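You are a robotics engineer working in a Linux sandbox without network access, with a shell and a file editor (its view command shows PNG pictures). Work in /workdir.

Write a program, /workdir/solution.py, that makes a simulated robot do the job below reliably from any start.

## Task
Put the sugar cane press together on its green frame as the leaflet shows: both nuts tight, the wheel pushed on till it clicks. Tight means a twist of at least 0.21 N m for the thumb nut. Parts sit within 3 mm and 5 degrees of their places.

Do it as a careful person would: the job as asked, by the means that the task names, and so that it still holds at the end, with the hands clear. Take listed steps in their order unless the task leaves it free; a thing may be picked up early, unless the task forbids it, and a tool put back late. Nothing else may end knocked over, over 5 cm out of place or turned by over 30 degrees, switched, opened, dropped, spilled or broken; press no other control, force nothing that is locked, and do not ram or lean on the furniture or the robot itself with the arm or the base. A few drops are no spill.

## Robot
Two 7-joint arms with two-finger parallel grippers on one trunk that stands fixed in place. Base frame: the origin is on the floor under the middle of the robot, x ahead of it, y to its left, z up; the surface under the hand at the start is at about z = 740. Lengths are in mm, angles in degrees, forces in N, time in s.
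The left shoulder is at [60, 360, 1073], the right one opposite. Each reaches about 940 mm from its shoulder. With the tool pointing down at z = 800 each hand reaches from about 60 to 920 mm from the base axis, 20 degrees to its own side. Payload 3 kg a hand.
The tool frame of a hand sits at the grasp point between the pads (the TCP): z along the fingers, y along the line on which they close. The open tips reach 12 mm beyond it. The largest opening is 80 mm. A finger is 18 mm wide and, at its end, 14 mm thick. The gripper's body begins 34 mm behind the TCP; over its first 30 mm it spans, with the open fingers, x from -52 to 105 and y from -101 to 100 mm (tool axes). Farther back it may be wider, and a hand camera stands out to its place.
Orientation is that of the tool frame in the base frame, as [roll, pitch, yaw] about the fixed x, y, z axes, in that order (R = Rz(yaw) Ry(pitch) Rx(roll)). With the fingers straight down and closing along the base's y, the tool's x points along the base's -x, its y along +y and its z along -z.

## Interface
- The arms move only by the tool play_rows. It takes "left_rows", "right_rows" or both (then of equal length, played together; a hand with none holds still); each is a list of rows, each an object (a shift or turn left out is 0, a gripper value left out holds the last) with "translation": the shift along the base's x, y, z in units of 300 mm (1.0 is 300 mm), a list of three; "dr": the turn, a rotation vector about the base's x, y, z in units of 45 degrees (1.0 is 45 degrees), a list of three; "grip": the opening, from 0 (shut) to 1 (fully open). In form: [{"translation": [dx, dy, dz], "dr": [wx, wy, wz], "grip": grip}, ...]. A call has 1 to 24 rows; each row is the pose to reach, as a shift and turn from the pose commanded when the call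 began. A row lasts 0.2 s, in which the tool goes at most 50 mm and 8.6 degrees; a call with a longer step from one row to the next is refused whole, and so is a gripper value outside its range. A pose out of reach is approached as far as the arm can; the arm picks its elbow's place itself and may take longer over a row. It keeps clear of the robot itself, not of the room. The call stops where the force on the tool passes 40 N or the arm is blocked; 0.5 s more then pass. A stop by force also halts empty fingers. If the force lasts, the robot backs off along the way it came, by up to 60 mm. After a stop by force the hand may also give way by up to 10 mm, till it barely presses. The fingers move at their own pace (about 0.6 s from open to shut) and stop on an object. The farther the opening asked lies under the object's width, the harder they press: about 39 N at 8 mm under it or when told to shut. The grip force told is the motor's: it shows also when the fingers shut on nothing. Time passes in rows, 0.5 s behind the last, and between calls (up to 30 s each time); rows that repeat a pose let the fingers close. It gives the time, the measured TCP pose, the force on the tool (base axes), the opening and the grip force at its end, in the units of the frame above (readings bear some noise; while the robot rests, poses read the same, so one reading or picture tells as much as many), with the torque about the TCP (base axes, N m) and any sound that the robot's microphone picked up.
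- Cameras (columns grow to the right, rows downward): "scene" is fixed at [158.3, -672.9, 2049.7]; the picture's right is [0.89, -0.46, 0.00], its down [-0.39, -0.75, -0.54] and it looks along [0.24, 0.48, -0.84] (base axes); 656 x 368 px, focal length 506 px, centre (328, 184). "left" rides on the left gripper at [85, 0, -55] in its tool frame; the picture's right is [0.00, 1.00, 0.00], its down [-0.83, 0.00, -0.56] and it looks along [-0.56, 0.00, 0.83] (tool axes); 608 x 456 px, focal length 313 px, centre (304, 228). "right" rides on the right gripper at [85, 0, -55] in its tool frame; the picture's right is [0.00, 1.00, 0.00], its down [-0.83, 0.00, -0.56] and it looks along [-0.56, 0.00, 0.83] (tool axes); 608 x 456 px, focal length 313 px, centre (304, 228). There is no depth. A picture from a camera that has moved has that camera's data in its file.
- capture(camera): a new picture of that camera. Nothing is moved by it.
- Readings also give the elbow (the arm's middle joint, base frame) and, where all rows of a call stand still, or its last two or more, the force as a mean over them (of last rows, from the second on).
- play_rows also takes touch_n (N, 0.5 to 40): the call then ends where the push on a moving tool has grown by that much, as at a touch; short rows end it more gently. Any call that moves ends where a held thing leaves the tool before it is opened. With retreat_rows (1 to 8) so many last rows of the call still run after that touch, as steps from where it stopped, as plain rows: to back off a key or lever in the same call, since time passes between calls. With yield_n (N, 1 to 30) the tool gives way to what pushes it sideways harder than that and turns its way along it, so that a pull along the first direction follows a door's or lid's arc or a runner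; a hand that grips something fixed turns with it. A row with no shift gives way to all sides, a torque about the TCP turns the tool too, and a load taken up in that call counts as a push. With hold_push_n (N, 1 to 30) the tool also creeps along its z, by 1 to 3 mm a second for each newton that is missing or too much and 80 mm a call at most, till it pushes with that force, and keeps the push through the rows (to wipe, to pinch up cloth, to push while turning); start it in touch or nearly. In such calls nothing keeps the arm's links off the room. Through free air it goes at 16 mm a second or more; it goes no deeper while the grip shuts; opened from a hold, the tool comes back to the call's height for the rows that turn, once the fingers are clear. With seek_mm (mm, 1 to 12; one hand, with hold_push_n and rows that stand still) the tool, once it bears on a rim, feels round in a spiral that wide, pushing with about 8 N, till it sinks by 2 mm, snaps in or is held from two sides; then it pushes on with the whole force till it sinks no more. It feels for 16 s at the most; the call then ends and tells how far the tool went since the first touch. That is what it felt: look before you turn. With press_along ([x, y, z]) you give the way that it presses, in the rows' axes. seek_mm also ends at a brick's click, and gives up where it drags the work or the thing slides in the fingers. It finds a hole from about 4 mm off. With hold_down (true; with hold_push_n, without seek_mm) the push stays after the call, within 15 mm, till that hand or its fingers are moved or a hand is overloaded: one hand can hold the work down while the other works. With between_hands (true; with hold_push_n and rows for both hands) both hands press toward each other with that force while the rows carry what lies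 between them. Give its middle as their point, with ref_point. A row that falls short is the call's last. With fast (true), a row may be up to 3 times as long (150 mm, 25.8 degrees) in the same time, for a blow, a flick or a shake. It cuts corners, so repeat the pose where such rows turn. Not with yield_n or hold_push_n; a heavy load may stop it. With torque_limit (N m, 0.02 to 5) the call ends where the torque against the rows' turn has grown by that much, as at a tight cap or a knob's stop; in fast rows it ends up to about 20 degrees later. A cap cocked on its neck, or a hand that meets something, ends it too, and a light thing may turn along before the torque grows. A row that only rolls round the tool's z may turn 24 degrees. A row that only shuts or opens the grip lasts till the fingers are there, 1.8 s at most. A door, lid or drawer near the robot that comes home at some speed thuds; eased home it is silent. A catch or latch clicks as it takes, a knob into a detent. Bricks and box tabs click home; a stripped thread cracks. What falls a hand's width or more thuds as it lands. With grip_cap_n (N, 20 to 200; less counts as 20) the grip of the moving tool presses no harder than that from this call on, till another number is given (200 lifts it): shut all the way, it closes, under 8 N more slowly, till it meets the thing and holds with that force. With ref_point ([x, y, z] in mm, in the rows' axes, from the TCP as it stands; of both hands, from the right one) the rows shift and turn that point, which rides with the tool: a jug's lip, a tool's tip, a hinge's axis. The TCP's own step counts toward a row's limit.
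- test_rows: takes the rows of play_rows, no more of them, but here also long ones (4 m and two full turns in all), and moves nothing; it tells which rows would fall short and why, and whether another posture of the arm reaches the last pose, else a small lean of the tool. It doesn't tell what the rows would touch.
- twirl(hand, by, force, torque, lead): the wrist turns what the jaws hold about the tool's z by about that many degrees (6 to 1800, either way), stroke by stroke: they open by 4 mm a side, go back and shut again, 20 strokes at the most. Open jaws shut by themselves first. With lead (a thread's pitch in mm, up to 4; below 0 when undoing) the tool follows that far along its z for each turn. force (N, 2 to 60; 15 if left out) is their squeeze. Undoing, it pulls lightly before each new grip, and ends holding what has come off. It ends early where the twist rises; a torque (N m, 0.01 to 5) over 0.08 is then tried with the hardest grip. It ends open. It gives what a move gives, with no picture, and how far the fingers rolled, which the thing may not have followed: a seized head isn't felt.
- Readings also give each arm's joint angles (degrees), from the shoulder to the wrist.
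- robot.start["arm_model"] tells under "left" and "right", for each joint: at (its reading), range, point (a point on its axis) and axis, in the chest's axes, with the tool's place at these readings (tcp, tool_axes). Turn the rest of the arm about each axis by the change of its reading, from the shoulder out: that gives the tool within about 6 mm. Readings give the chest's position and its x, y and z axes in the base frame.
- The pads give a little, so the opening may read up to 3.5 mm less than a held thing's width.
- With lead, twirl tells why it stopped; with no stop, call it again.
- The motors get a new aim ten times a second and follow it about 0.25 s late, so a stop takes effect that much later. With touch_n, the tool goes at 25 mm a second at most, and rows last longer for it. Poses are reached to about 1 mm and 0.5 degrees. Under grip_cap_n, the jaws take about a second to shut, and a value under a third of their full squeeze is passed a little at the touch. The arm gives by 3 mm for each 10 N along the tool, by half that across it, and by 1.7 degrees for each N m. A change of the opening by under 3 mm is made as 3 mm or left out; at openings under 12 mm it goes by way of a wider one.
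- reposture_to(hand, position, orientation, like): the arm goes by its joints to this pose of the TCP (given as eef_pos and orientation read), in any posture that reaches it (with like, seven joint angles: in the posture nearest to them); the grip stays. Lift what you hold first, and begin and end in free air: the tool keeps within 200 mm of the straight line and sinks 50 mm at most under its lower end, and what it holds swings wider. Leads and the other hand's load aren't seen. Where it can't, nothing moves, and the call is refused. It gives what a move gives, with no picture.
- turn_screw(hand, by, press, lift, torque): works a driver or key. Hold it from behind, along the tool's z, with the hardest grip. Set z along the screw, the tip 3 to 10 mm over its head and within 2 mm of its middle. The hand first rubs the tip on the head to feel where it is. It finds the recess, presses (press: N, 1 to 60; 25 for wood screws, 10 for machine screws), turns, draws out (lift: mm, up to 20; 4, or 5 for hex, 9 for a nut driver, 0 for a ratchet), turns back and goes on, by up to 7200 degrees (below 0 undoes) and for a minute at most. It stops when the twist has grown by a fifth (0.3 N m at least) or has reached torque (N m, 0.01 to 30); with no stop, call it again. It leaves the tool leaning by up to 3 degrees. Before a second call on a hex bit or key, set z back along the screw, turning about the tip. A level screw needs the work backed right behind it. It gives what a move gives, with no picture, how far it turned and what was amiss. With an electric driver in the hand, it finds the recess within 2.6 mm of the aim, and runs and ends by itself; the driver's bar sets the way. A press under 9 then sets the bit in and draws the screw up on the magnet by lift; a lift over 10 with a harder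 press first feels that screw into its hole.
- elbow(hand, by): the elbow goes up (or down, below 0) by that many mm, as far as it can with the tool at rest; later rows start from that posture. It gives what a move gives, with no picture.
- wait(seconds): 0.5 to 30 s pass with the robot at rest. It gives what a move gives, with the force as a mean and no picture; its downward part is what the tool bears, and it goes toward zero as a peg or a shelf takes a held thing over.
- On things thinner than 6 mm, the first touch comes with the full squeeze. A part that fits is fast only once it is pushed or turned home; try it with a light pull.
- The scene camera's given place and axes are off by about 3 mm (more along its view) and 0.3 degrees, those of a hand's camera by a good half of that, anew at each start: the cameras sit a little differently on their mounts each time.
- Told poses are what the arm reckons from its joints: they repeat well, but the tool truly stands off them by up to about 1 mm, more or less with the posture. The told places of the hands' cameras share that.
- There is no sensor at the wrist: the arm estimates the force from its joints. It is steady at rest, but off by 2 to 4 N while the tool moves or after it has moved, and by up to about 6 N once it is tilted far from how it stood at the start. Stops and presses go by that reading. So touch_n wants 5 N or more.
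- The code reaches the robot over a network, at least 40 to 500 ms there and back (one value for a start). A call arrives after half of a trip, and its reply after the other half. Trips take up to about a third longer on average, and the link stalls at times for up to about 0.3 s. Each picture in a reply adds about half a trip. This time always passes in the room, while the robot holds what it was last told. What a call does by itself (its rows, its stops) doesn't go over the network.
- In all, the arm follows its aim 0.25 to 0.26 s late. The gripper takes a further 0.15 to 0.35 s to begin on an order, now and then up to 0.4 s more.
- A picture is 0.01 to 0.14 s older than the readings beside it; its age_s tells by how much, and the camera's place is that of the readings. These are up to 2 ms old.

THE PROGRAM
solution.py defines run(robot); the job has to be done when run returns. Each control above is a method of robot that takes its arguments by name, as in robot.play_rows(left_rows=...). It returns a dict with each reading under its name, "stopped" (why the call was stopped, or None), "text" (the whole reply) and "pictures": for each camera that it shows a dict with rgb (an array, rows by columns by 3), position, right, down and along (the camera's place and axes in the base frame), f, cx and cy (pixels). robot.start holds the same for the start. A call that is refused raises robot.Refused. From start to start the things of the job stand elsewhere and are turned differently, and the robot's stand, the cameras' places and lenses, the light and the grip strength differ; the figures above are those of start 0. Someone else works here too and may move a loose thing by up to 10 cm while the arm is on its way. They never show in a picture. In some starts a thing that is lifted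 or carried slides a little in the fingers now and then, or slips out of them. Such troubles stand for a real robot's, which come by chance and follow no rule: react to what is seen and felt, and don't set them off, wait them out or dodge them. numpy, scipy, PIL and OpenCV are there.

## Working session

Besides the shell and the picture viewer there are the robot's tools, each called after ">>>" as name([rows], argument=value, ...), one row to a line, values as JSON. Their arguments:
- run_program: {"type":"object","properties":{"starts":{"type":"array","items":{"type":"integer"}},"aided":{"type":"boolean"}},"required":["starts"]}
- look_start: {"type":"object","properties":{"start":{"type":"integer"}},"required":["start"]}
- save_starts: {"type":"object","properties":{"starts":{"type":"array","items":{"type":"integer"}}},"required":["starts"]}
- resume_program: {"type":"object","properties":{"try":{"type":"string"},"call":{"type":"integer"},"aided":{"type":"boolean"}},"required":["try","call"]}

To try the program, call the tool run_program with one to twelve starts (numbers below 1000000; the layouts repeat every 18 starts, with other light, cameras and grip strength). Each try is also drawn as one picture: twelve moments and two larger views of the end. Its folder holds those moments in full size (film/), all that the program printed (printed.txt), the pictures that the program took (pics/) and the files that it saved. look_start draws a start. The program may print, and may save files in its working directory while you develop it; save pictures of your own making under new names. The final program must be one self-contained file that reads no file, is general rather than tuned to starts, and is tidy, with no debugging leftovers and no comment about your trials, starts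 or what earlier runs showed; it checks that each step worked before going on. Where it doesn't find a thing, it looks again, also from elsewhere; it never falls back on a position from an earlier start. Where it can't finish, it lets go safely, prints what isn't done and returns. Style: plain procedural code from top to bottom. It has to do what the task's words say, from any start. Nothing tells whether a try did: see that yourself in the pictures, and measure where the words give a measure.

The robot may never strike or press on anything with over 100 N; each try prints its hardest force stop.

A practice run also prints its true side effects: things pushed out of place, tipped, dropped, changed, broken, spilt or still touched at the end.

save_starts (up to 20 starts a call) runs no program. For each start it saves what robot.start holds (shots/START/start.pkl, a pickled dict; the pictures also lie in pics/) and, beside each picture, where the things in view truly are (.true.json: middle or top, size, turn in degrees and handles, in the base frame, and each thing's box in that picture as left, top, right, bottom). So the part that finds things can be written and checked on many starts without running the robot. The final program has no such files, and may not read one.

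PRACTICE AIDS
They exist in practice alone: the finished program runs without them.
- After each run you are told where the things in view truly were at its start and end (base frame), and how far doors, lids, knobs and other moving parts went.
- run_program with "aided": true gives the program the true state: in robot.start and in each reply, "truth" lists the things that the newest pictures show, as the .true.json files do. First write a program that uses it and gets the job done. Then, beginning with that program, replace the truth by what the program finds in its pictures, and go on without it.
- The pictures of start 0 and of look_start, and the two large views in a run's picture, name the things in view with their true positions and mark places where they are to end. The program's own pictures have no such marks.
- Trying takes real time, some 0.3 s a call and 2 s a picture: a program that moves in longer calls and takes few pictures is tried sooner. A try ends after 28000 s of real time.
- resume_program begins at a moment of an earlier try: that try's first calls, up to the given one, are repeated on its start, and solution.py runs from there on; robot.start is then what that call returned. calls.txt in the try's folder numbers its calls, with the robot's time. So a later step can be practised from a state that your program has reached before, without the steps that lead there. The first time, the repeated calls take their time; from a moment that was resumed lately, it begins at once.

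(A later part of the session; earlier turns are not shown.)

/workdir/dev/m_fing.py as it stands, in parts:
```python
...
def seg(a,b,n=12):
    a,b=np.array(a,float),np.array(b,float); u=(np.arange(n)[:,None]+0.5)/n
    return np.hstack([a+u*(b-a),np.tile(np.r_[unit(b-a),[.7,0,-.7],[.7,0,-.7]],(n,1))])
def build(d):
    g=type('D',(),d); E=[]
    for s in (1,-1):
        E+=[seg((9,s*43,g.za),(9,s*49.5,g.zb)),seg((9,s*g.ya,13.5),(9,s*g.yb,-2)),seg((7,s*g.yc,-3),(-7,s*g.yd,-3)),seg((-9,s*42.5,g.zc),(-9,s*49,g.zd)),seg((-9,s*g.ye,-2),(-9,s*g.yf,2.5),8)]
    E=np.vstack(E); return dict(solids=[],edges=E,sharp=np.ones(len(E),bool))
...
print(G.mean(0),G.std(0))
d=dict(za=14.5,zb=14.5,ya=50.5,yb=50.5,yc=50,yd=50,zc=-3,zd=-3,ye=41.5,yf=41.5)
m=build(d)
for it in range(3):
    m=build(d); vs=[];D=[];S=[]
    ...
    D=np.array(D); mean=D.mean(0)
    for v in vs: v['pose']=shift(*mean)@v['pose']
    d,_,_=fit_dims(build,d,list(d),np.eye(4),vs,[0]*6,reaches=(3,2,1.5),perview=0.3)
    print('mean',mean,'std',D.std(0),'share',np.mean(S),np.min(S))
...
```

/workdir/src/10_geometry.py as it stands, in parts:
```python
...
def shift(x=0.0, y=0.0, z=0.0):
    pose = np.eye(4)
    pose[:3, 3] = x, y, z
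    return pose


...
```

```bash
cd /workdir && python3 - <<'E'
s=open('dev/m_fing.py').read()
s=s.replace("d=dict(za=14.5,zb=14.5,ya=50.5,yb=50.5,yc=50,yd=50,zc=-3,zd=-3,ye=41.5,yf=41.5)","d=dict(za=10.2,zb=10.4,ya=50.1,yb=50.2,yc=49,yd=49.6,zc=-4.2,zd=-4.5,ye=41.1,yf=41.4)")
s=s.replace("seg((9,s*43,g.za),(9,s*49.5,g.zb)),seg((9,s*g.ya,13.5),(9,s*g.yb,-2)),seg((7,s*g.yc,-3),(-7,s*g.yd,-3)),seg((-9,s*42.5,g.zc),(-9,s*49,g.zd)),seg((-9,s*g.ye,-2),(-9,s*g.yf,2.5),8)","seg((9,s*41,g.za),(9,s*49,g.zb)),seg((9,s*g.ya,9.5),(9,s*g.yb,-3.5)),seg((7,s*g.yc,-4.7),(-7,s*g.yd,-4.7)),seg((-9,s*42,g.zc),(-9,s*48.5,g.zd)),seg((-9,s*g.ye,-3.5),(-9,s*g.yf,1.5),8)")
s=s.replace("    for v in vs: v['pose']=shift(*mean)@v['pose']\n","    pass\n")
s=s.replace("range(3)","range(2)")
open('dev/m_fing.py','w').write(s)
E
python3 dev/m_fing.py | head -22
```

```text
[ 85.18   0.07 -54.52 -26.81 -26.81  87.08] [0.5  0.54 0.31 0.07 0.09 0.06]
pose [ 0. -0.  0.] [-0.  0.  0.] share 0.81 mount [ 0.  0. -0. -0.  0. -0.] perview rms 0.04
za=10.31(0.08), zb=10.55(0.09), ya=50.11(0.05), yb=50.20(0.05), yc=49.17(0.06), yd=49.14(0.07), zc=-4.39(0.07), zd=-4.60(0.07), ye=40.82(0.06), yf=40.76(0.06)
mean [-0.75  0.03  0.07] std [1.37 1.28 1.61] share 0.6597822995166763 0.5078586677927464
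pose [ 0. -0.  0.] [0. 0. 0.] share 0.87 mount [ 0.  0. -0. -0.  0. -0.] perview rms 0.01
za=10.34(0.08), zb=10.57(0.08), ya=50.11(0.05), yb=50.20(0.05), yc=49.16(0.06), yd=49.14(0.06), zc=-4.43(0.07), zd=-4.64(0.07), ye=40.80(0.05), yf=40.74(0.05)
mean [-1.06  0.03  0.25] std [1.41 1.05 1.61] share 0.8724128557828553 0.4339083831267769
[[ 1.1  -0.1   0.2   0.87  0.43 -1.77  1.97  0.33 -1.57  0.87]
 [-0.09  0.95  0.85  4.24 -0.54 -1.2   4.15  0.4  -0.35  0.95]
 [ 0.4  -1.    0.4  -0.38  1.85  2.36  0.02  0.85  2.76  0.87]
 [ 0.7   0.7   0.7  -1.32 -0.22  0.44 -0.62  0.48  1.14  0.83]
 [ 1.01  0.05  0.45 -1.66  1.25  1.92 -0.65  1.3   2.37  0.93]
 [-0.19  0.85  0.65  1.01 -2.39 -2.19  0.81 -1.54 -1.53  0.83]
 [ 0.4   0.8   0.2   1.1   0.54 -1.42  1.5   1.34 -1.22  0.89]
 [-0.71  0.35  1.05  0.81 -1.56 -0.89  0.1  -1.21  0.16  0.43]
 [-0.4   0.3   0.1  -0.95 -0.    2.25 -1.35  0.3   2.35  0.89]
 [-0.3  -0.8   0.7   2.19 -0.4   0.5   1.89 -1.2   1.2   0.82]
 [ 0.7   0.1   0.1  -0.83 -1.38  1.25 -0.13 -1.28  1.35  0.92]
 [ 0.    0.5   0.9   1.28  0.18  2.14  1.28  0.68  3.04  0.8 ]]
[[ 0.41 -0.4  -0.23]
 [ 0.14  0.32  0.05]
 [-0.18  0.04  0.23]]
```

```bash
cd /workdir && ls -la . dev src && cat src/10_geometry.py && cat src/30_fit.py
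```

```text
.:
total 44
drwxr-xr-x  8 agent agent 4096 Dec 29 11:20 .
drwxr-xr-x 22 root  root  4096 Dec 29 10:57 ..
drwxr-xr-x  2 agent agent 4096 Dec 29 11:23 dev
drwxr-xr-x  2 agent agent 4096 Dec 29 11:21 pics
drwxr-xr-x  6 agent agent 4096 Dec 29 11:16 runs
drwxr-xr-x 20 agent agent 4096 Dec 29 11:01 shots
-rw-r--r--  1 agent agent 4463 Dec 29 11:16 solution.py
drwxr-xr-x  2 agent agent 4096 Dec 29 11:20 src
drwxr-xr-x  3 agent agent 4096 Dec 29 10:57 start0

dev:
total 52
drwxr-xr-x 2 agent agent 4096 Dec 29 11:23 .
drwxr-xr-x 8 agent agent 4096 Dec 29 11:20 ..
-rw-r--r-- 1 agent agent 4148 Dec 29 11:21 dv.py
-rw-r--r-- 1 agent agent  500 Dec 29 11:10 e1.py
-rw-r--r-- 1 agent agent 1892 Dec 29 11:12 e2.py
-rw-r--r-- 1 agent agent 2242 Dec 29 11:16 e3.py
-rw-r--r-- 1 agent agent 1225 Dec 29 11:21 frame.pkl
-rw-r--r-- 1 agent agent 2221 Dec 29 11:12 lib0.py
-rw-r--r-- 1 agent agent 2052 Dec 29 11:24 m_fing.py
-rw-r--r-- 1 agent agent 1961 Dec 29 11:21 m_frame.py
-rw-r--r-- 1 agent agent 4041 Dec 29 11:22 m_parts.py
-rw-r--r-- 1 agent agent 1872 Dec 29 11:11 util.py

src:
total 20
drwxr-xr-x 2 agent agent 4096 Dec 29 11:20 .
drwxr-xr-x 8 agent agent 4096 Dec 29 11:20 ..
-rw-r--r-- 1 agent agent 3922 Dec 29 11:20 10_geometry.py
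-rw-r--r-- 1 agent agent 5214 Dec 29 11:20 30_fit.py
import itertools

import cv2
import numpy as np
from scipy.spatial import ConvexHull
from scipy.spatial.transform import Rotation


# ---------------------------------------------------------------- poses (4 x 4 matrices, mm and degrees)

def shift(x=0.0, y=0.0, z=0.0):
    pose = np.eye(4)
    pose[:3, 3] = x, y, z
    return pose


def turn(x=0.0, y=0.0, z=0.0):
    """The turn by the rotation vector (x, y, z)."""
    pose = np.eye(4)
    pose[:3, :3] = cv2.Rodrigues(np.radians([x, y, z]).astype(float))[0]
    return pose


def inverse(pose):
    back = np.eye(4)
    back[:3, :3] = pose[:3, :3].T
    back[:3, 3] = -pose[:3, :3].T @ pose[:3, 3]
    return back


def apply(pose, points):
    return np.asarray(points, float) @ pose[:3, :3].T + pose[:3, 3]


def turn_vector(pose):
    return Rotation.from_matrix(pose[:3, :3]).as_rotvec(degrees=True)


def apart(a, b):
    """How far two poses are apart: (mm, degrees)."""
    return np.linalg.norm(a[:3, 3] - b[:3, 3]), np.linalg.norm(turn_vector(inverse(a) @ b))


def heading(pose):
    return np.degrees(np.arctan2(pose[1, 0], pose[0, 0]))


def unit(vectors):
    return vectors / (np.linalg.norm(vectors, axis=-1, keepdims=True) + 1e-12)


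# ---------------------------------------------------------------- shapes: unions of convex solids

def box(xs, ys, zs):
    return np.array(list(itertools.product(xs, ys, zs)), float)


def lathe(profile, axis=2, at=(0, 0, 0), sides=24):
    """Corner points of a convex turned solid; the profile lists (radius, place along the axis)."""
    angles = np.arange(sides) * 2 * np.pi / sides
    rings = [np.c_[r * np.cos(angles), r * np.sin(angles), np.full(sides, h)] for r, h in profile]
    return np.roll(np.vstack(rings), axis + 1, axis=1) + at


def circle(radius, at, axis=2, facing=1, count=20):
    """Edge samples of a hole's rim on a face, as rows of point, tangent and the two face normals."""
    out = lathe([(1, 0)], axis, sides=count)
    normal = np.tile(np.eye(3)[axis] * facing, (count, 1))
    return np.hstack([out * radius + at, np.cross(normal, out), normal, normal])


def planes_of(points):
    planes = ConvexHull(points).equations
    return planes[np.unique(planes.round(4) + 0.0, axis=0, return_index=True)[1]]


def depth_in(solids, points):
    """For each point, how deep it lies in the solid that it is deepest in (below 0: outside all)."""
    return np.max([-(points @ s[:, :3].T + s[:, 3]).max(1) for s in solids], axis=0)


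def hull_edges(points, spacing):
    hull = ConvexHull(points)
    normals, rows = hull.equations[:, :3], []
    for i, neighbours in enumerate(hull.neighbors):
        for k, j in enumerate(neighbours):
            if j > i and normals[i] @ normals[j] < 0.9999:
                a, b = points[np.delete(hull.simplices[i], k)]
                count = max(1, round(np.linalg.norm(b - a) / spacing))
                along = (np.arange(count)[:, None] + 0.5) / count
                rows.append(np.hstack([a + along * (b - a), np.tile(np.r_[unit(b - a), normals[i], normals[j]], (count, 1))]))
    return np.vstack(rows)


def shape(pieces, spacing=3.0, marks=()):
    """A thing's model: its convex pieces, and samples of the edges that a camera can see on it."""
    solids = [planes_of(p) for p in pieces]
    edges = np.vstack([hull_edges(p, spacing) for p in pieces])
    point, first, second = edges[:, :3], edges[:, 6:9], edges[:, 9:]
    keep = depth_in(solids, point + 0.1 * unit(first + second)) < 0.05
    for face, other in ((first, second), (second, first)):
        onward = point + 0.4 * unit(other - face * (face * other).sum(1, keepdims=True))
        keep &= (depth_in(solids, onward - 0.02 * face) < 0) | (depth_in(solids, onward + 0.02 * face) > 0)
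    edges = np.vstack([edges[keep], *marks])
    bend = (edges[:, 6:9] * edges[:, 9:]).sum(1)
    return dict(pieces=pieces, solids=solids, edges=edges, sharp=(bend < 0.8) | (bend > 0.99999))


# ---------------------------------------------------------------- fitting shapes to pictures

def project(view, points):
    local = apply(inverse(view["pose"]), points)
    return local[..., :2] / np.maximum(local[..., 2:], 1.0) * view["f"] + view["centre"]


def sample(image, pixels):
    """The image's values at these pixels, which are given as rows x columns x 2."""
    return cv2.remap(image, pixels.astype(np.float32), None, cv2.INTER_LINEAR, borderMode=cv2.BORDER_REPLICATE)


def hidden(model, eye, points):
    """Which points the model hides from the eye (all in the model's axes)."""
    covered = np.zeros(len(points), bool)
    for solid in model["solids"]:
        at_point = points @ solid[:, :3].T + solid[:, 3] + 0.3
        change = solid[:, :3] @ eye + solid[:, 3] + 0.3 - at_point
        cross = -at_point / np.where(np.abs(change) < 1e-9, 1e-9, change)
        covered |= np.where(change < 0, cross, 0).max(1).clip(0) < np.where(change >= 0, cross, 1).min(1).clip(None, 1)
    return covered


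def visible_edges(model, pose, view, others=()):
    """Points and tangents of the model's edges that the view shows; others lists (model, pose) that may hide them."""
    edges, eye = model["edges"], apply(inverse(pose), view["pose"][:3, 3])
    ray = unit(eye - edges[:, :3])
    first, second = (ray * edges[:, 6:9]).sum(1), (ray * edges[:, 9:]).sum(1)
    shown = np.where(model["sharp"], np.maximum(first, second) > 0.05, first * second < 0)
    edges = edges[shown & (np.abs((ray * edges[:, 3:6]).sum(1)) < 0.97)]
    pixels = project(view, apply(pose, edges[:, :3])).round().astype(int)
    height, width = view["blind"].shape
    inside = ((pixels > 3) & (pixels < (width - 4, height - 4))).all(1)
    edges = edges[inside][view["blind"][pixels[inside, 1], pixels[inside, 0]] == 0]
    for other, other_pose in [(model, pose), *others]:
        to_other = inverse(other_pose)
        edges = edges[~hidden(other, apply(to_other, view["pose"][:3, 3]), apply(to_other @ pose, edges[:, :3]))]
    return edges[:, :3], edges[:, 3:6]


def match_edges(view, pose, points, tangents, reach):
    """Looks across each edge point for the picture's nearest clear edge: pixels, normals, offsets, strengths."""
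    pixels = project(view, apply(pose, points))
    along = unit(project(view, apply(pose, points + 0.5 * tangents)) - pixels)
    normals = np.c_[-along[:, 1], along[:, 0]]
    steps = np.arange(-reach - 1.5, reach + 1.51, 0.5)
    line = pixels[:, None] + steps[None, :, None] * normals[:, None]
    colours = sum(sample(view["tone"], line + side * along[:, None]) for side in (-1.3, 0, 1.3)) / 3
    slope = np.linalg.norm(colours[:, 4:] - colours[:, :-4], axis=2)
    steps, left, middle, right = steps[3:-3], slope[:, :-2], slope[:, 1:-1], slope[:, 2:]
    merit = np.where((middle >= left) & (middle > right), middle / (middle + 25), 0) * np.exp(-(steps / reach) ** 2)
    row, best = np.arange(len(points)), merit.argmax(1)
    left, middle, right = left[row, best], middle[row, best], right[row, best]
    offsets = steps[best] + (0.25 * (right - left) / np.maximum(2 * middle - left - right, 1e-3)).clip(-0.5, 0.5)
    return pixels, normals, offsets, np.where(merit[row, best] > 0, middle ** 2 / (middle ** 2 + 12 ** 2), 0)


def pixel_rates(view, pose, points, normals):
    """How the points move along their normals in the picture, per mm and degree of the model's own motion."""
    to_camera = inverse(view["pose"]) @ pose
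    local = apply(to_camera, points)
    rate = np.c_[normals, -(normals * local[:, :2]).sum(1) / local[:, 2]] * view["f"] / local[:, 2:] @ to_camera[:3, :3]
    return np.hstack([rate, np.radians(np.cross(points, rate))])


def fit(model, pose, views, freedom, reaches=(6, 4, 3, 2, 1.5), others=()):
    """Lays the model's edges on those of the pictures. freedom tells how far the pose may be off, along and about
    the model's axes. Gives the pose and the share of edge points that found an edge."""
    first_pose, stiffness, share = pose, 1 / np.maximum(freedom, 1e-4) ** 2, 0.0
    for reach in reaches:
        rates, offsets, strengths = [], [], []
        for view in views:
            points, tangents = visible_edges(model, pose, view, others)
            if len(points):
                _, normals, offset, strength = match_edges(view, pose, points, tangents, reach)
                rates.append(pixel_rates(view, pose, points, normals))
                offsets.append(offset)
                strengths.append(strength)
        if sum(map(len, offsets)) < 12:
            return pose, 0.0
        rates, offsets, strengths = np.vstack(rates), np.hstack(offsets), np.hstack(strengths)
        gone = inverse(first_pose) @ pose
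        gone, step = np.r_[gone[:3, 3], turn_vector(gone)], np.zeros(6)
        for width in (1.0, 0.6, 0.4, 0.3, 0.3):
            weights = strengths / (1 + ((offsets - rates @ step) / (width * reach)) ** 2) ** 2 / 2
            step = np.linalg.solve(rates.T * weights @ rates + np.diag(stiffness), rates.T * weights @ offsets - stiffness * gone)
        pose = pose @ shift(*step[:3]) @ turn(*step[3:])
        share = np.mean(strengths * np.exp(-(offsets - rates @ step) ** 2))
    return pose, share
```

```bash
cd /workdir && cat dev/util.py dev/dv.py dev/m_frame.py dev/m_parts.py dev/m_fing.py dev/lib0.py
```

```text
import numpy as np, cv2, pickle, json
def load(path):
    d=pickle.load(open(path,'rb')); return d['pic']
def proj(pic,P):
    d=np.asarray(P,float)-pic['position']
    z=d@pic['along']
    return np.stack([pic['cx']+pic['f']*(d@pic['right'])/z,pic['cy']+pic['f']*(d@pic['down'])/z],-1)
def ray(pic,u,v):
    return pic['along']+pic['right']*(u-pic['cx'])/pic['f']+pic['down']*(v-pic['cy'])/pic['f']
def onz(pic,u,v,z):
    r=ray(pic,u,v); return pic['position']+r*(z-pic['position'][2])/r[2]
def plane_view(pic,o,ex,ey,xr,yr,s,grid=10):
    xs=np.arange(xr[0],xr[1],1/s); ys=np.arange(yr[1],yr[0],-1/s)
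    X,Y=np.meshgrid(xs,ys)
    P=np.asarray(o,float)+X[...,None]*np.asarray(ex,float)+Y[...,None]*np.asarray(ey,float)
    uv=(proj(pic,P)-0.5).astype(np.float32)
    im=cv2.remap(pic['rgb'],uv[...,0],uv[...,1],cv2.INTER_CUBIC)
    if grid:
        ov=im.copy()
        for g in range(int(np.ceil(xr[0]/grid))*grid,int(xr[1]),grid):
            u=int(round((g-xr[0])*s)); cv2.line(ov,(u,0),(u,im.shape[0]),(255,255,0),1)
        for g in range(int(np.ceil(yr[0]/grid))*grid,int(yr[1]),grid):
            v=int(round((yr[1]-g)*s)); cv2.line(ov,(0,v),(im.shape[1],v),(255,255,0),1)
        im=cv2.addWeighted(ov,0.25,im,0.75,0)
        for g in range(int(np.ceil(xr[0]/grid/2))*grid*2,int(xr[1]),grid*2):
            cv2.putText(im,str(g),(int((g-xr[0])*s)-8,12),0,0.4,(0,255,255),1)
        for g in range(int(np.ceil(yr[0]/grid/2))*grid*2,int(yr[1]),grid*2):
            cv2.putText(im,str(g),(0,int((yr[1]-g)*s)+4),0,0.4,(0,255,255),1)
    return im
def sheet(ims,n,path):
    h=max(i.shape[0] for i in ims); w=max(i.shape[1] for i in ims)
    ims=[np.pad(i,((0,h-i.shape[0]),(0,w-i.shape[1]),(0,0))) for i in ims]
    while len(ims)%n: ims.append(np.zeros_like(ims[0]))
    cv2.imwrite(path,np.vstack([np.hstack(ims[i:i+n]) for i in range(0,len(ims),n)])[:,:,::-1])
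import sys,glob,pickle,json,time
sys.path.insert(0,'/workdir/dev')
from util import sheet, plane_view, load
for f in ['10_geometry.py','30_fit.py']: exec(open('/workdir/src/'+f).read())
def mkview(pic):
    P=np.eye(4); R=np.c_[pic['right'],pic['down'],pic['along']]; u,_,vt=np.linalg.svd(R); P[:3,:3]=u@vt; P[:3,3]=pic['position']
    rgb=pic['rgb']
    tone=cv2.GaussianBlur((255*(rgb/255.)**0.7).astype(np.float32),(0,0),0.6)
    blind=np.zeros(rgb.shape[:2],np.uint8)
    blind[312:,:195]=1; blind[312:,413:]=1
    return dict(pose=P,f=pic['f'],centre=np.array([pic['cx'],pic['cy']])-0.5,rgb=rgb,tone=tone,blind=blind)
def overlay(view,items,size=600,margin=15,gamma=0.7,crop=None):
    px=[]
    for m,T in items:
        p,t=visible_edges(m,T,view,[i for i in items if i[0] is not m or i[1] is not T]); px.append(project(view,apply(T,p)))
    allp=np.vstack(px)
    if len(allp)==0: return np.zeros((10,10,3),np.uint8)
    lo=np.maximum(allp.min(0)-margin,0).astype(int); hi=np.minimum(allp.max(0)+margin,view['rgb'].shape[1::-1]).astype(int)
    if crop is not None: lo,hi=np.array(crop[:2]),np.array(crop[2:])
    s=size/max(hi-lo)
    im=cv2.resize((255*(view['rgb'][lo[1]:hi[1],lo[0]:hi[0]]/255.)**gamma).astype(np.uint8),None,fx=s,fy=s,interpolation=cv2.INTER_CUBIC)
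    cols=[(255,0,255),(0,255,255),(255,255,0),(0,0,255)]
    for k,q in enumerate(px):
        for u,v in (q-lo+0.5)*s-0.5: cv2.circle(im,(int(round(u)),int(round(v))),1,cols[k%4],-1)
    return cv2.rotate(im,cv2.ROTATE_180)
def fit_dims(build,dims,free,pose,views,pose_free,reaches=(4,3,2,2,1.5,1.5),cam=False,perview=0.5,quiet=False):
    """joint fit of dimensions, pose, camera mount and small per-view shifts"""
    from scipy.spatial import cKDTree
    dims=dict(dims); views=[dict(v) for v in views]; nd=len(free); nv=len(views)
    tot=np.zeros(12+nd+3*nv); mount=np.zeros(6)
    for reach in reaches:
        m=build(dims); ms=[build({**dims,k:dims[k]+0.01}) for k in free]
        trees=[cKDTree(x['edges'][:,:3]) for x in ms]
        A=[];b=[];w=[]
        for i,v in enumerate(views):
            p,t=visible_edges(m,pose,v)
            if not len(p): continue
            px,n,off,st=match_edges(v,pose,p,t,reach)
            J=np.zeros((len(p),12+nd+3*nv)); J[:,:6]=pixel_rates(v,pose,p,n)
            pc=apply(inverse(v['pose'])@pose,p)
            J[:,6:12]=-pixel_rates(v,v['pose'],pc,n)
            J[:,12+nd+3*i:15+nd+3*i]=J[:,6:9]
            for k in range(nd):
                d,ix=trees[k].query(p); dp=(ms[k]['edges'][ix,:3]-p)/0.01; dp[d>0.05]=0
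                J[:,12+k]=(J[:,:3]*dp).sum(1)
            A.append(J);b.append(off);w.append(st)
        A=np.vstack(A);b=np.hstack(b);w=np.hstack(w)
        sig=np.r_[np.maximum(pose_free,1e-4),[2,2,2,.2,.2,.2] if cam else [1e-4]*6,[3]*nd,[max(perview,1e-4)]*(3*nv)]
        x=np.zeros(A.shape[1])
        for width in (1,.6,.4,.3,.3):
            W=w/(1+((b-A@x)/(width*reach))**2)**2/2
            H=A.T*W@A+np.diag(1/sig**2)
            x=np.linalg.solve(H,A.T*W@b-tot/sig**2)
        tot+=x
        pose=pose@shift(*x[:3])@turn(*x[3:6])
        for k in range(nd): dims[free[k]]+=x[12+k]
        for i,v in enumerate(views): v['pose']=v['pose']@shift(*(x[6:9]+x[12+nd+3*i:15+nd+3*i]))@turn(*x[9:12])
    sd=np.sqrt(np.diag(np.linalg.inv(H)))
    if not quiet:
        print('pose',pose[:3,3].round(2),turn_vector(pose).round(2),'share',np.mean(w*np.exp(-(b-A@x)**2)).round(2),'mount',tot[6:12].round(2), 'perview rms',tot[12+nd:].std().round(2))
        print(', '.join(f'{k}={dims[k]:.2f}({sd[12+i]:.2f})' for i,k in enumerate(free)))
    return dims,pose,views
def topic(v):
    P=v['pose']; return dict(position=P[:3,3],right=P[:3,0],down=P[:3,1],along=P[:3,2],f=v['f'],cx=v['centre'][0]+0.5,cy=v['centre'][1]+0.5,rgb=(255*(v['rgb']/255.)**0.6).astype(np.uint8))
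def pv(v,T,o,ex,ey,xr,yr,s,grid=5): return plane_view(topic(v),apply(T,o),T[:3,:3]@np.array(ex,float),T[:3,:3]@np.array(ey,float),xr,yr,s,grid)
MR=shift(0.08,1.25,1.45)@turn(-0.08,0.12,0.06)
def V(run,name,mount=MR):
    v=mkview(load(glob.glob(f'/workdir/runs/{run:03d}_*/{name}.pkl')[0])); v['pose']=v['pose']@mount; return v
exec(open('/workdir/dev/dv.py').read())
def build(d):
    g=type('D',(),d)
    P=[box((g.bx0,g.bx1),(-g.by,g.by),(0,g.bz))]
    for s in (1,-1):
        P.append(box((g.rx0-g.rw,g.rx1+g.rw),(s*g.ry,s*(g.ry+g.rw)),(g.bz,g.rz)))
        P.append(box((-g.px,g.px),(s*g.py0,s*g.py1),(g.bz,g.sz)))
        for t in (1,-1):
            P.append(np.vstack([box((t*g.sx,t*g.px),(s*g.py0,s*g.py1),(g.sz,g.pz-g.ch)),box((t*(g.sx+g.ch),t*g.px),(s*g.py0,s*g.py1),(g.pz,))]))
        P.append(lathe([(g.sr,g.pz),(g.sr,g.st-1.5),(g.sr-1.2,g.st)],at=(-s*g.stx,s*g.sty,0),sides=16))
        P.append(box((-g.sx,g.sx),(s*g.ly0,s*g.ly1),(g.sz,g.lz)))
        for t in (1,-1): P.append(box((t*g.lx,t*g.sx),(s*g.ly0,s*g.ly1),(g.lz,g.lt)))
        P.append(np.vstack([box((g.cx0,g.cx1),(s*g.cy0,s*g.cy1),(g.cz0,g.cz2)),box((g.cx0,g.cx0+1.2),(s*g.cy0,s*g.cy1),(g.cz1,))]))
        P.append(box((g.cx1,-g.px),(s*g.cy2,s*g.cy1),(g.cz0,g.cz2)))
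        for x in (g.h0,g.h1): P.append(lathe([(g.hr,g.bz),(g.hr,g.hz)],at=(x,s*g.hy,0),sides=6))
    P.append(box((g.rx0-g.rw,g.rx0),(-g.ry,g.ry),(g.bz,g.rz)))
    P.append(box((g.rx1,g.rx1+g.rw),(-g.ry,g.ry),(g.bz,g.rz)))
    return shape(P,3)
dims=dict(bx0=-122,bx1=56,by=88,bz=10,rx0=-113,rx1=41,ry=50.5,rw=3,rz=14,px=40,py0=56,py1=70,sx=12.6,sz=69.5,pz=164,ch=3,sr=4,st=188,stx=26,sty=63,ly0=52.5,ly1=73.5,lz=76,lx=8.5,lt=85,cx0=-50.5,cx1=-46,cy0=56,cy1=70,cy2=66,cz0=55,cz1=120,cz2=115,h0=-110,h1=-60,hy=76,hr=6.2,hz=15)
views=[mkview(load(f'/workdir/runs/004_start1/fr{i}.pkl')) for i in range(17) if i!=10]+[mkview(load(f'/workdir/runs/005_start1/fr{i}.pkl')) for i in range(17,22)]
pose=shift(514.9,-9.6,740)
if __name__=='__main__':
    dims,pose,views=fit_dims(build,dims,list(dims),pose,views,[5,5,1e-4,1e-4,1e-4,3],reaches=(3,2,2,1.5,1.5),cam=True,perview=0.4)
    pickle.dump((dims,pose),open('/workdir/dev/frame.pkl','wb'))
    m=build(dims)
    sheet([overlay(views[i],[(m,pose)],900) for i in (2,7)],2,'/workdir/pics/a.png')
exec(open('/workdir/dev/dv.py').read())
I=lambda x,y,z,a: shift(x,y,z)@turn(z=a)
G=lambda d: type('D',(),d)
def bearing(d):
    g=G(d); P=[box((-g.bx,g.bx),(-g.y,g.y),(g.n0,g.n1))]
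    for s in (1,-1):
        P.append(box((s*g.nx,s*g.bx),(-g.y,g.y),(0.3,g.h-0.3 if g.n1<g.h-2 else g.n1)))
        for t in (1,-1): P.append(box((s*g.bx,s*g.fx),(t*g.fy,t*g.y),(0,g.h if g.n1<g.h-2 else g.n1)))
    return shape(P,1.5)
def plate(d):
    g=G(d); return shape([box((-g.x,g.x),(-g.y,g.y),(0,g.t)),box((-g.hx,g.hx),(-g.hy,g.hy),(g.t,g.h))],3,[circle(g.r,(-s*g.sx,s*g.sy,g.t)) for s in (1,-1)])
def pan(d):
    g=G(d); P=[]
    for s in (1,-1):
        P+= [box((s*(g.x-g.w),s*g.x),(-g.y+g.c,g.y-g.c),(0,g.h)),box((-g.x+g.c,g.x-g.c),(s*(g.y-g.w),s*g.y),(0,g.h))]
    P.append(box((-g.x+g.w,g.x-g.w),(-g.y+g.w,g.y-g.w),(0,g.b)))
    return shape(P,3)
def strainer(d):
    g=G(d); P=[box((-g.x,g.x),(-g.y,g.y),(g.z0,g.z1)),box((-g.tx,g.tx),(-g.ty,g.ty),(g.z1,g.h))]+[box((-g.lx,g.lx),(s*(g.ly-2),s*g.ly),(0,g.z0)) for s in (1,-1)]
    return shape(P,3)
def guard(d):
    g=G(d); return shape([box((-g.t,g.t),(-g.y,g.y),(-g.z,g.z)),lathe([(g.fr,-g.t),(g.fr,-g.fl)],0)],3,[circle(g.r,(g.t,0,0),0,1,30),circle(g.r,(-g.fl,0,0),0,-1,30)])
def nut(d):
    g=G(d); return shape([lathe([(g.R,0),(g.R,g.h)],sides=36)],2,[circle(g.r,(0,0,g.h))])
def roller(d):
    g=G(d); P=[lathe([(g.R,-g.L),(g.R,g.L)],1),lathe([(g.r,-g.c1),(g.cr,-g.c0),(g.cr,g.c0),(g.r,g.c1)],1),lathe([(g.r,-g.e),(g.r,g.g0)],1),lathe([(g.gr,g.g0),(g.gr,g.g1)],1)]
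    if 'tr' in d: P.append(lathe([(g.tr-2,-g.te),(g.tr,-g.te+3),(g.tr,-g.e)],1))
    return shape(P,3)
def wheel(d):
    g=G(d); P=[lathe([(g.hr,0),(g.hr,g.h0),(g.hr1,g.h1)]),lathe([(g.kr0,10),(g.kr,g.kz),(g.kr1,g.kh)],at=(g.kx,0,0))]
    for k in range(6): P.append(apply(turn(z=60*k),box((14,g.R),(-g.sw,g.sw),(g.s0,g.s1))))
    a=np.radians(np.arange(0,360,22.5)); ring=np.c_[g.R+g.r*np.cos(a),0*a,g.z+g.r*np.sin(a)]
    for k in range(36): P.append(np.vstack([apply(turn(z=10*k),ring),apply(turn(z=10*k+10),ring)]))
    return shape(P,6)
E4=np.eye(4)
out=[]
def go(name,build,dims,pose,views,fixed=(),show=(0,),pf=[3,3,1e-4,1e-4,1e-4,3],**kw):
    print(name)
    d,T,vs=fit_dims(build,dims,[k for k in dims if k not in fixed],pose,views,pf,**kw)
    for i in show: out.append(overlay(vs[i],[(build(d),T)],450))
MR=shift(0.0,0.9,2.0)@turn(-0.1,0.14,0.04)
R4=lambda n:[V(4,n+str(i),MR) for i in range(3)]
L4=lambda n:[V(4,n+str(i),E4) for i in range(3)]
go('bronze',bearing,dict(bx=12,y=10.5,n0=7,n1=41,nx=8.5,h=48,fx=18,fy=7.6),I(317,-72,740,79),R4('bronze'),show=(0,))
go('nylon',bearing,dict(bx=12,y=10.5,n0=9,n1=29,nx=8.5,h=29,fx=18,fy=7.6),I(331,-146,740,7),R4('nylon'),fixed=['h'],show=(2,))
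go('plate',plate,dict(x=38,y=78,t=8,hx=7,hy=30,h=28,r=5,sx=26,sy=63),I(311,-362,740,-7),R4('plate')+[V(5,'plate3',MR)],show=(0,))
go('pan',pan,dict(x=75,y=49,w=1.5,c=8,h=30,b=1.5),I(392,219,740,75),L4('pan')+[V(5,'pan3',E4)],fixed=['c','b'],cam=True,show=(0,))
go('strainer',strainer,dict(x=69,y=43,z0=10,z1=12,tx=3.5,ty=15,h=36,lx=58,ly=36),I(379,431,740,34),L4('strainer')+[V(5,f'strainer{i}',E4) for i in (3,4,5)],cam=True,show=(5,))
go('guard',guard,dict(t=2.5,y=65,z=50,fr=19,fl=24.5,r=16),I(677,-186,764,-1)@turn(y=-90),R4('guard')+[V(5,f'guard{i}',MR) for i in (3,4)],fixed=['fl'],pf=[1,3,3,3,1,1],show=(3,))
go('nut',nut,dict(R=14.5,h=16,r=4),I(609,96,740,0),[V(4,'nut0',E4),V(4,'tip0',E4)],cam=True,fixed=['h'])
rv=L4('rollers')+[V(4,n,E4) for n in ('gear0','gear1','tip0')]
go('drive',roller,dict(R=24.5,L=35,r=8,cr=12,c0=50,c1=52,e=85,g0=99,g1=113,gr=26,tr=6,te=105),I(631,256,776,-1),rv,cam=True,pf=[3,3,1,1e-4,1e-4,2],show=(1,5))
go('plain',roller,dict(R=24.5,L=35,r=8,cr=12,c0=50,c1=52,e=79,g0=99,g1=113,gr=26),I(553,256,776,-1),rv,cam=True,pf=[3,3,1,1e-4,1e-4,2],show=(1,))
go('wheel',wheel,dict(hr=15,h0=30,hr1=11,h1=34,kr0=6,kr=10,kz=45,kr1=8,kh=64,kx=70,R=70,r=6,z=6,sw=3,s0=2,s1=10),I(467,-345,740,-60),R4('wheel')+[V(5,'wheel3',MR)],show=(3,),reaches=(6,4,3,2,2,1.5))
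sheet(out,4,'/workdir/pics/a.png')
exec(open('/workdir/dev/dv.py').read())
def tool_pose(r,h):
    T=np.eye(4); T[:3,:3]=Rotation.from_euler('xyz',r[h+'_orientation'],degrees=True).as_matrix(); T[:3,3]=r[h+'_eef_pos']; return T
def seg(a,b,n=12):
    a,b=np.array(a,float),np.array(b,float); u=(np.arange(n)[:,None]+0.5)/n
    return np.hstack([a+u*(b-a),np.tile(np.r_[unit(b-a),[.7,0,-.7],[.7,0,-.7]],(n,1))])
def build(d):
    g=type('D',(),d); E=[]
    for s in (1,-1):
        E+=[seg((9,s*41,g.za),(9,s*49,g.zb)),seg((9,s*g.ya,9.5),(9,s*g.yb,-3.5)),seg((7,s*g.yc,-4.7),(-7,s*g.yd,-4.7)),seg((-9,s*42,g.zc),(-9,s*48.5,g.zd)),seg((-9,s*g.ye,-3.5),(-9,s*g.yf,1.5),8)]
    E=np.vstack(E); return dict(solids=[],edges=E,sharp=np.ones(len(E),bool))
views=[];G=[]
for i in range(18):
    s=pickle.load(open(f'/workdir/shots/{i}/start.pkl','rb'))
    for h in ('left','right'):
        v=mkview(s['pictures'][h]); v['blind'][:]=0; v['pose']=inverse(tool_pose(s,h))@v['pose']; views.append(v)
        G.append(np.r_[v['pose'][:3,3],turn_vector(v['pose'])])
G=np.array(G); np.set_printoptions(suppress=True,precision=2,linewidth=150)
print(G.mean(0),G.std(0))
d=dict(za=10.2,zb=10.4,ya=50.1,yb=50.2,yc=49,yd=49.6,zc=-4.2,zd=-4.5,ye=41.1,yf=41.4)
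m=build(d)
for it in range(2):
    m=build(d); vs=[];D=[];S=[]
    for v in views:
        best=None
        for a,b in itertools.product((-3,0,3),(-2,0,2)):
            T,sh=fit(m,shift(a*.7,b,a*.7),[v],np.array([5,5,5,0,0,0]),(6,4,2,1.5))
            if best is None or sh>best[1]: best=(T,sh)
        T,sh=best; D.append(T[:3,3]); S.append(sh)
        vs.append({**v,'pose':inverse(T)@v['pose']})
    D=np.array(D); mean=D.mean(0)
    pass
    d,_,_=fit_dims(build,d,list(d),np.eye(4),vs,[0]*6,reaches=(3,2,1.5),perview=0.3)
    print('mean',mean,'std',D.std(0),'share',np.mean(S),np.min(S))
print(np.c_[G[:,:3]-[85,0,-55],-D,G[:,:3]-[85,0,-55]-D,S][:12])
print(np.corrcoef(np.c_[G[:,:3],D].T)[:3,3:])
print('start1 right mount in cam axes', views[3]['pose'][:3,:3].T@-D[3],'left',views[2]['pose'][:3,:3].T@-D[2])
print(G[0],views[0]['pose'])
import numpy as np, cv2, pickle, json
from scipy.spatial.transform import Rotation as Rot
CMD={}
LAST={}
def rpy(o): return Rot.from_euler('xyz',o,degrees=True).as_matrix()
def pose(r,h): return np.array(r[h+'_eef_pos'],float), rpy(r[h+'_orientation'])
def Rz(a): return Rot.from_euler('z',a,degrees=True).as_matrix()
def Ry(a): return Rot.from_euler('y',a,degrees=True).as_matrix()
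def Rx(a): return Rot.from_euler('x',a,degrees=True).as_matrix()
DOWN=np.diag([-1.,1,-1])
CAM_P=np.array([85.,0,-55]); CAM_A=np.array([-0.5632,0,0.8263])
def init(robot):
    LAST['r']=robot.start
    for h in ('left','right'): CMD[h]=pose(robot.start,h)
def move(robot,h,p,R,grip=None,step=45,astep=8,hold=0,**kw):
    p=np.array(p,float)
    while True:
        p0,R0=CMD[h]
        d=p-p0; w=Rot.from_matrix(R@R0.T).as_rotvec(degrees=True)
        n=max(1,int(np.ceil(max(np.linalg.norm(d)/step,np.linalg.norm(w)/astep))))
        m=min(n,24-hold)
        rows=[]
        for i in list(range(1,m+1))+[m]*hold:
            row={'translation':list(d*i/n/300),'dr':list(w*i/n/45)}
            if grip is not None: row['grip']=grip/80
            rows.append(row)
        r=robot.play_rows(**{h+'_rows':rows},**kw)
        LAST['r']=r
        if r['stopped']:
            CMD[h]=pose(r,h); print('STOP',r['stopped']); return r
        CMD[h]=(p0+d*m/n,Rot.from_rotvec(w*m/n,degrees=True).as_matrix()@R0)
        e,a=err(h)
        if np.linalg.norm(e)>3 or np.linalg.norm(a)>1.5:
            print('SHORT',e,a); CMD[h]=pose(r,h); return r
        if m==n: return r
def err(h):
    p,R=pose(LAST['r'],h)
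    return np.round(p-CMD[h][0],2), np.round(Rot.from_matrix(R@CMD[h][1].T).as_rotvec(degrees=True),2)
def look_pose(target,dist,yaw=0,pitch=0):
    R=Rz(yaw)@Ry(pitch)@DOWN
    c=np.array(target,float)-R@CAM_A*dist
    return c-R@CAM_P,R
def snap(robot,h,name):
    r=robot.capture(camera=h)
    pic=r['pictures'][h]
    pickle.dump({'pic':pic,'truth':r.get('truth'),'pose':pose(LAST['r'],h) if h!='scene' else None},open(name+'.pkl','wb'))
    cv2.imwrite(name+'.png',pic['rgb'][:,:,::-1])
    return pic
def things(r,name):
    t=r['truth']
    t=t['things'] if isinstance(t,dict) else t
    return [a for a in t if a['name']==name]
```

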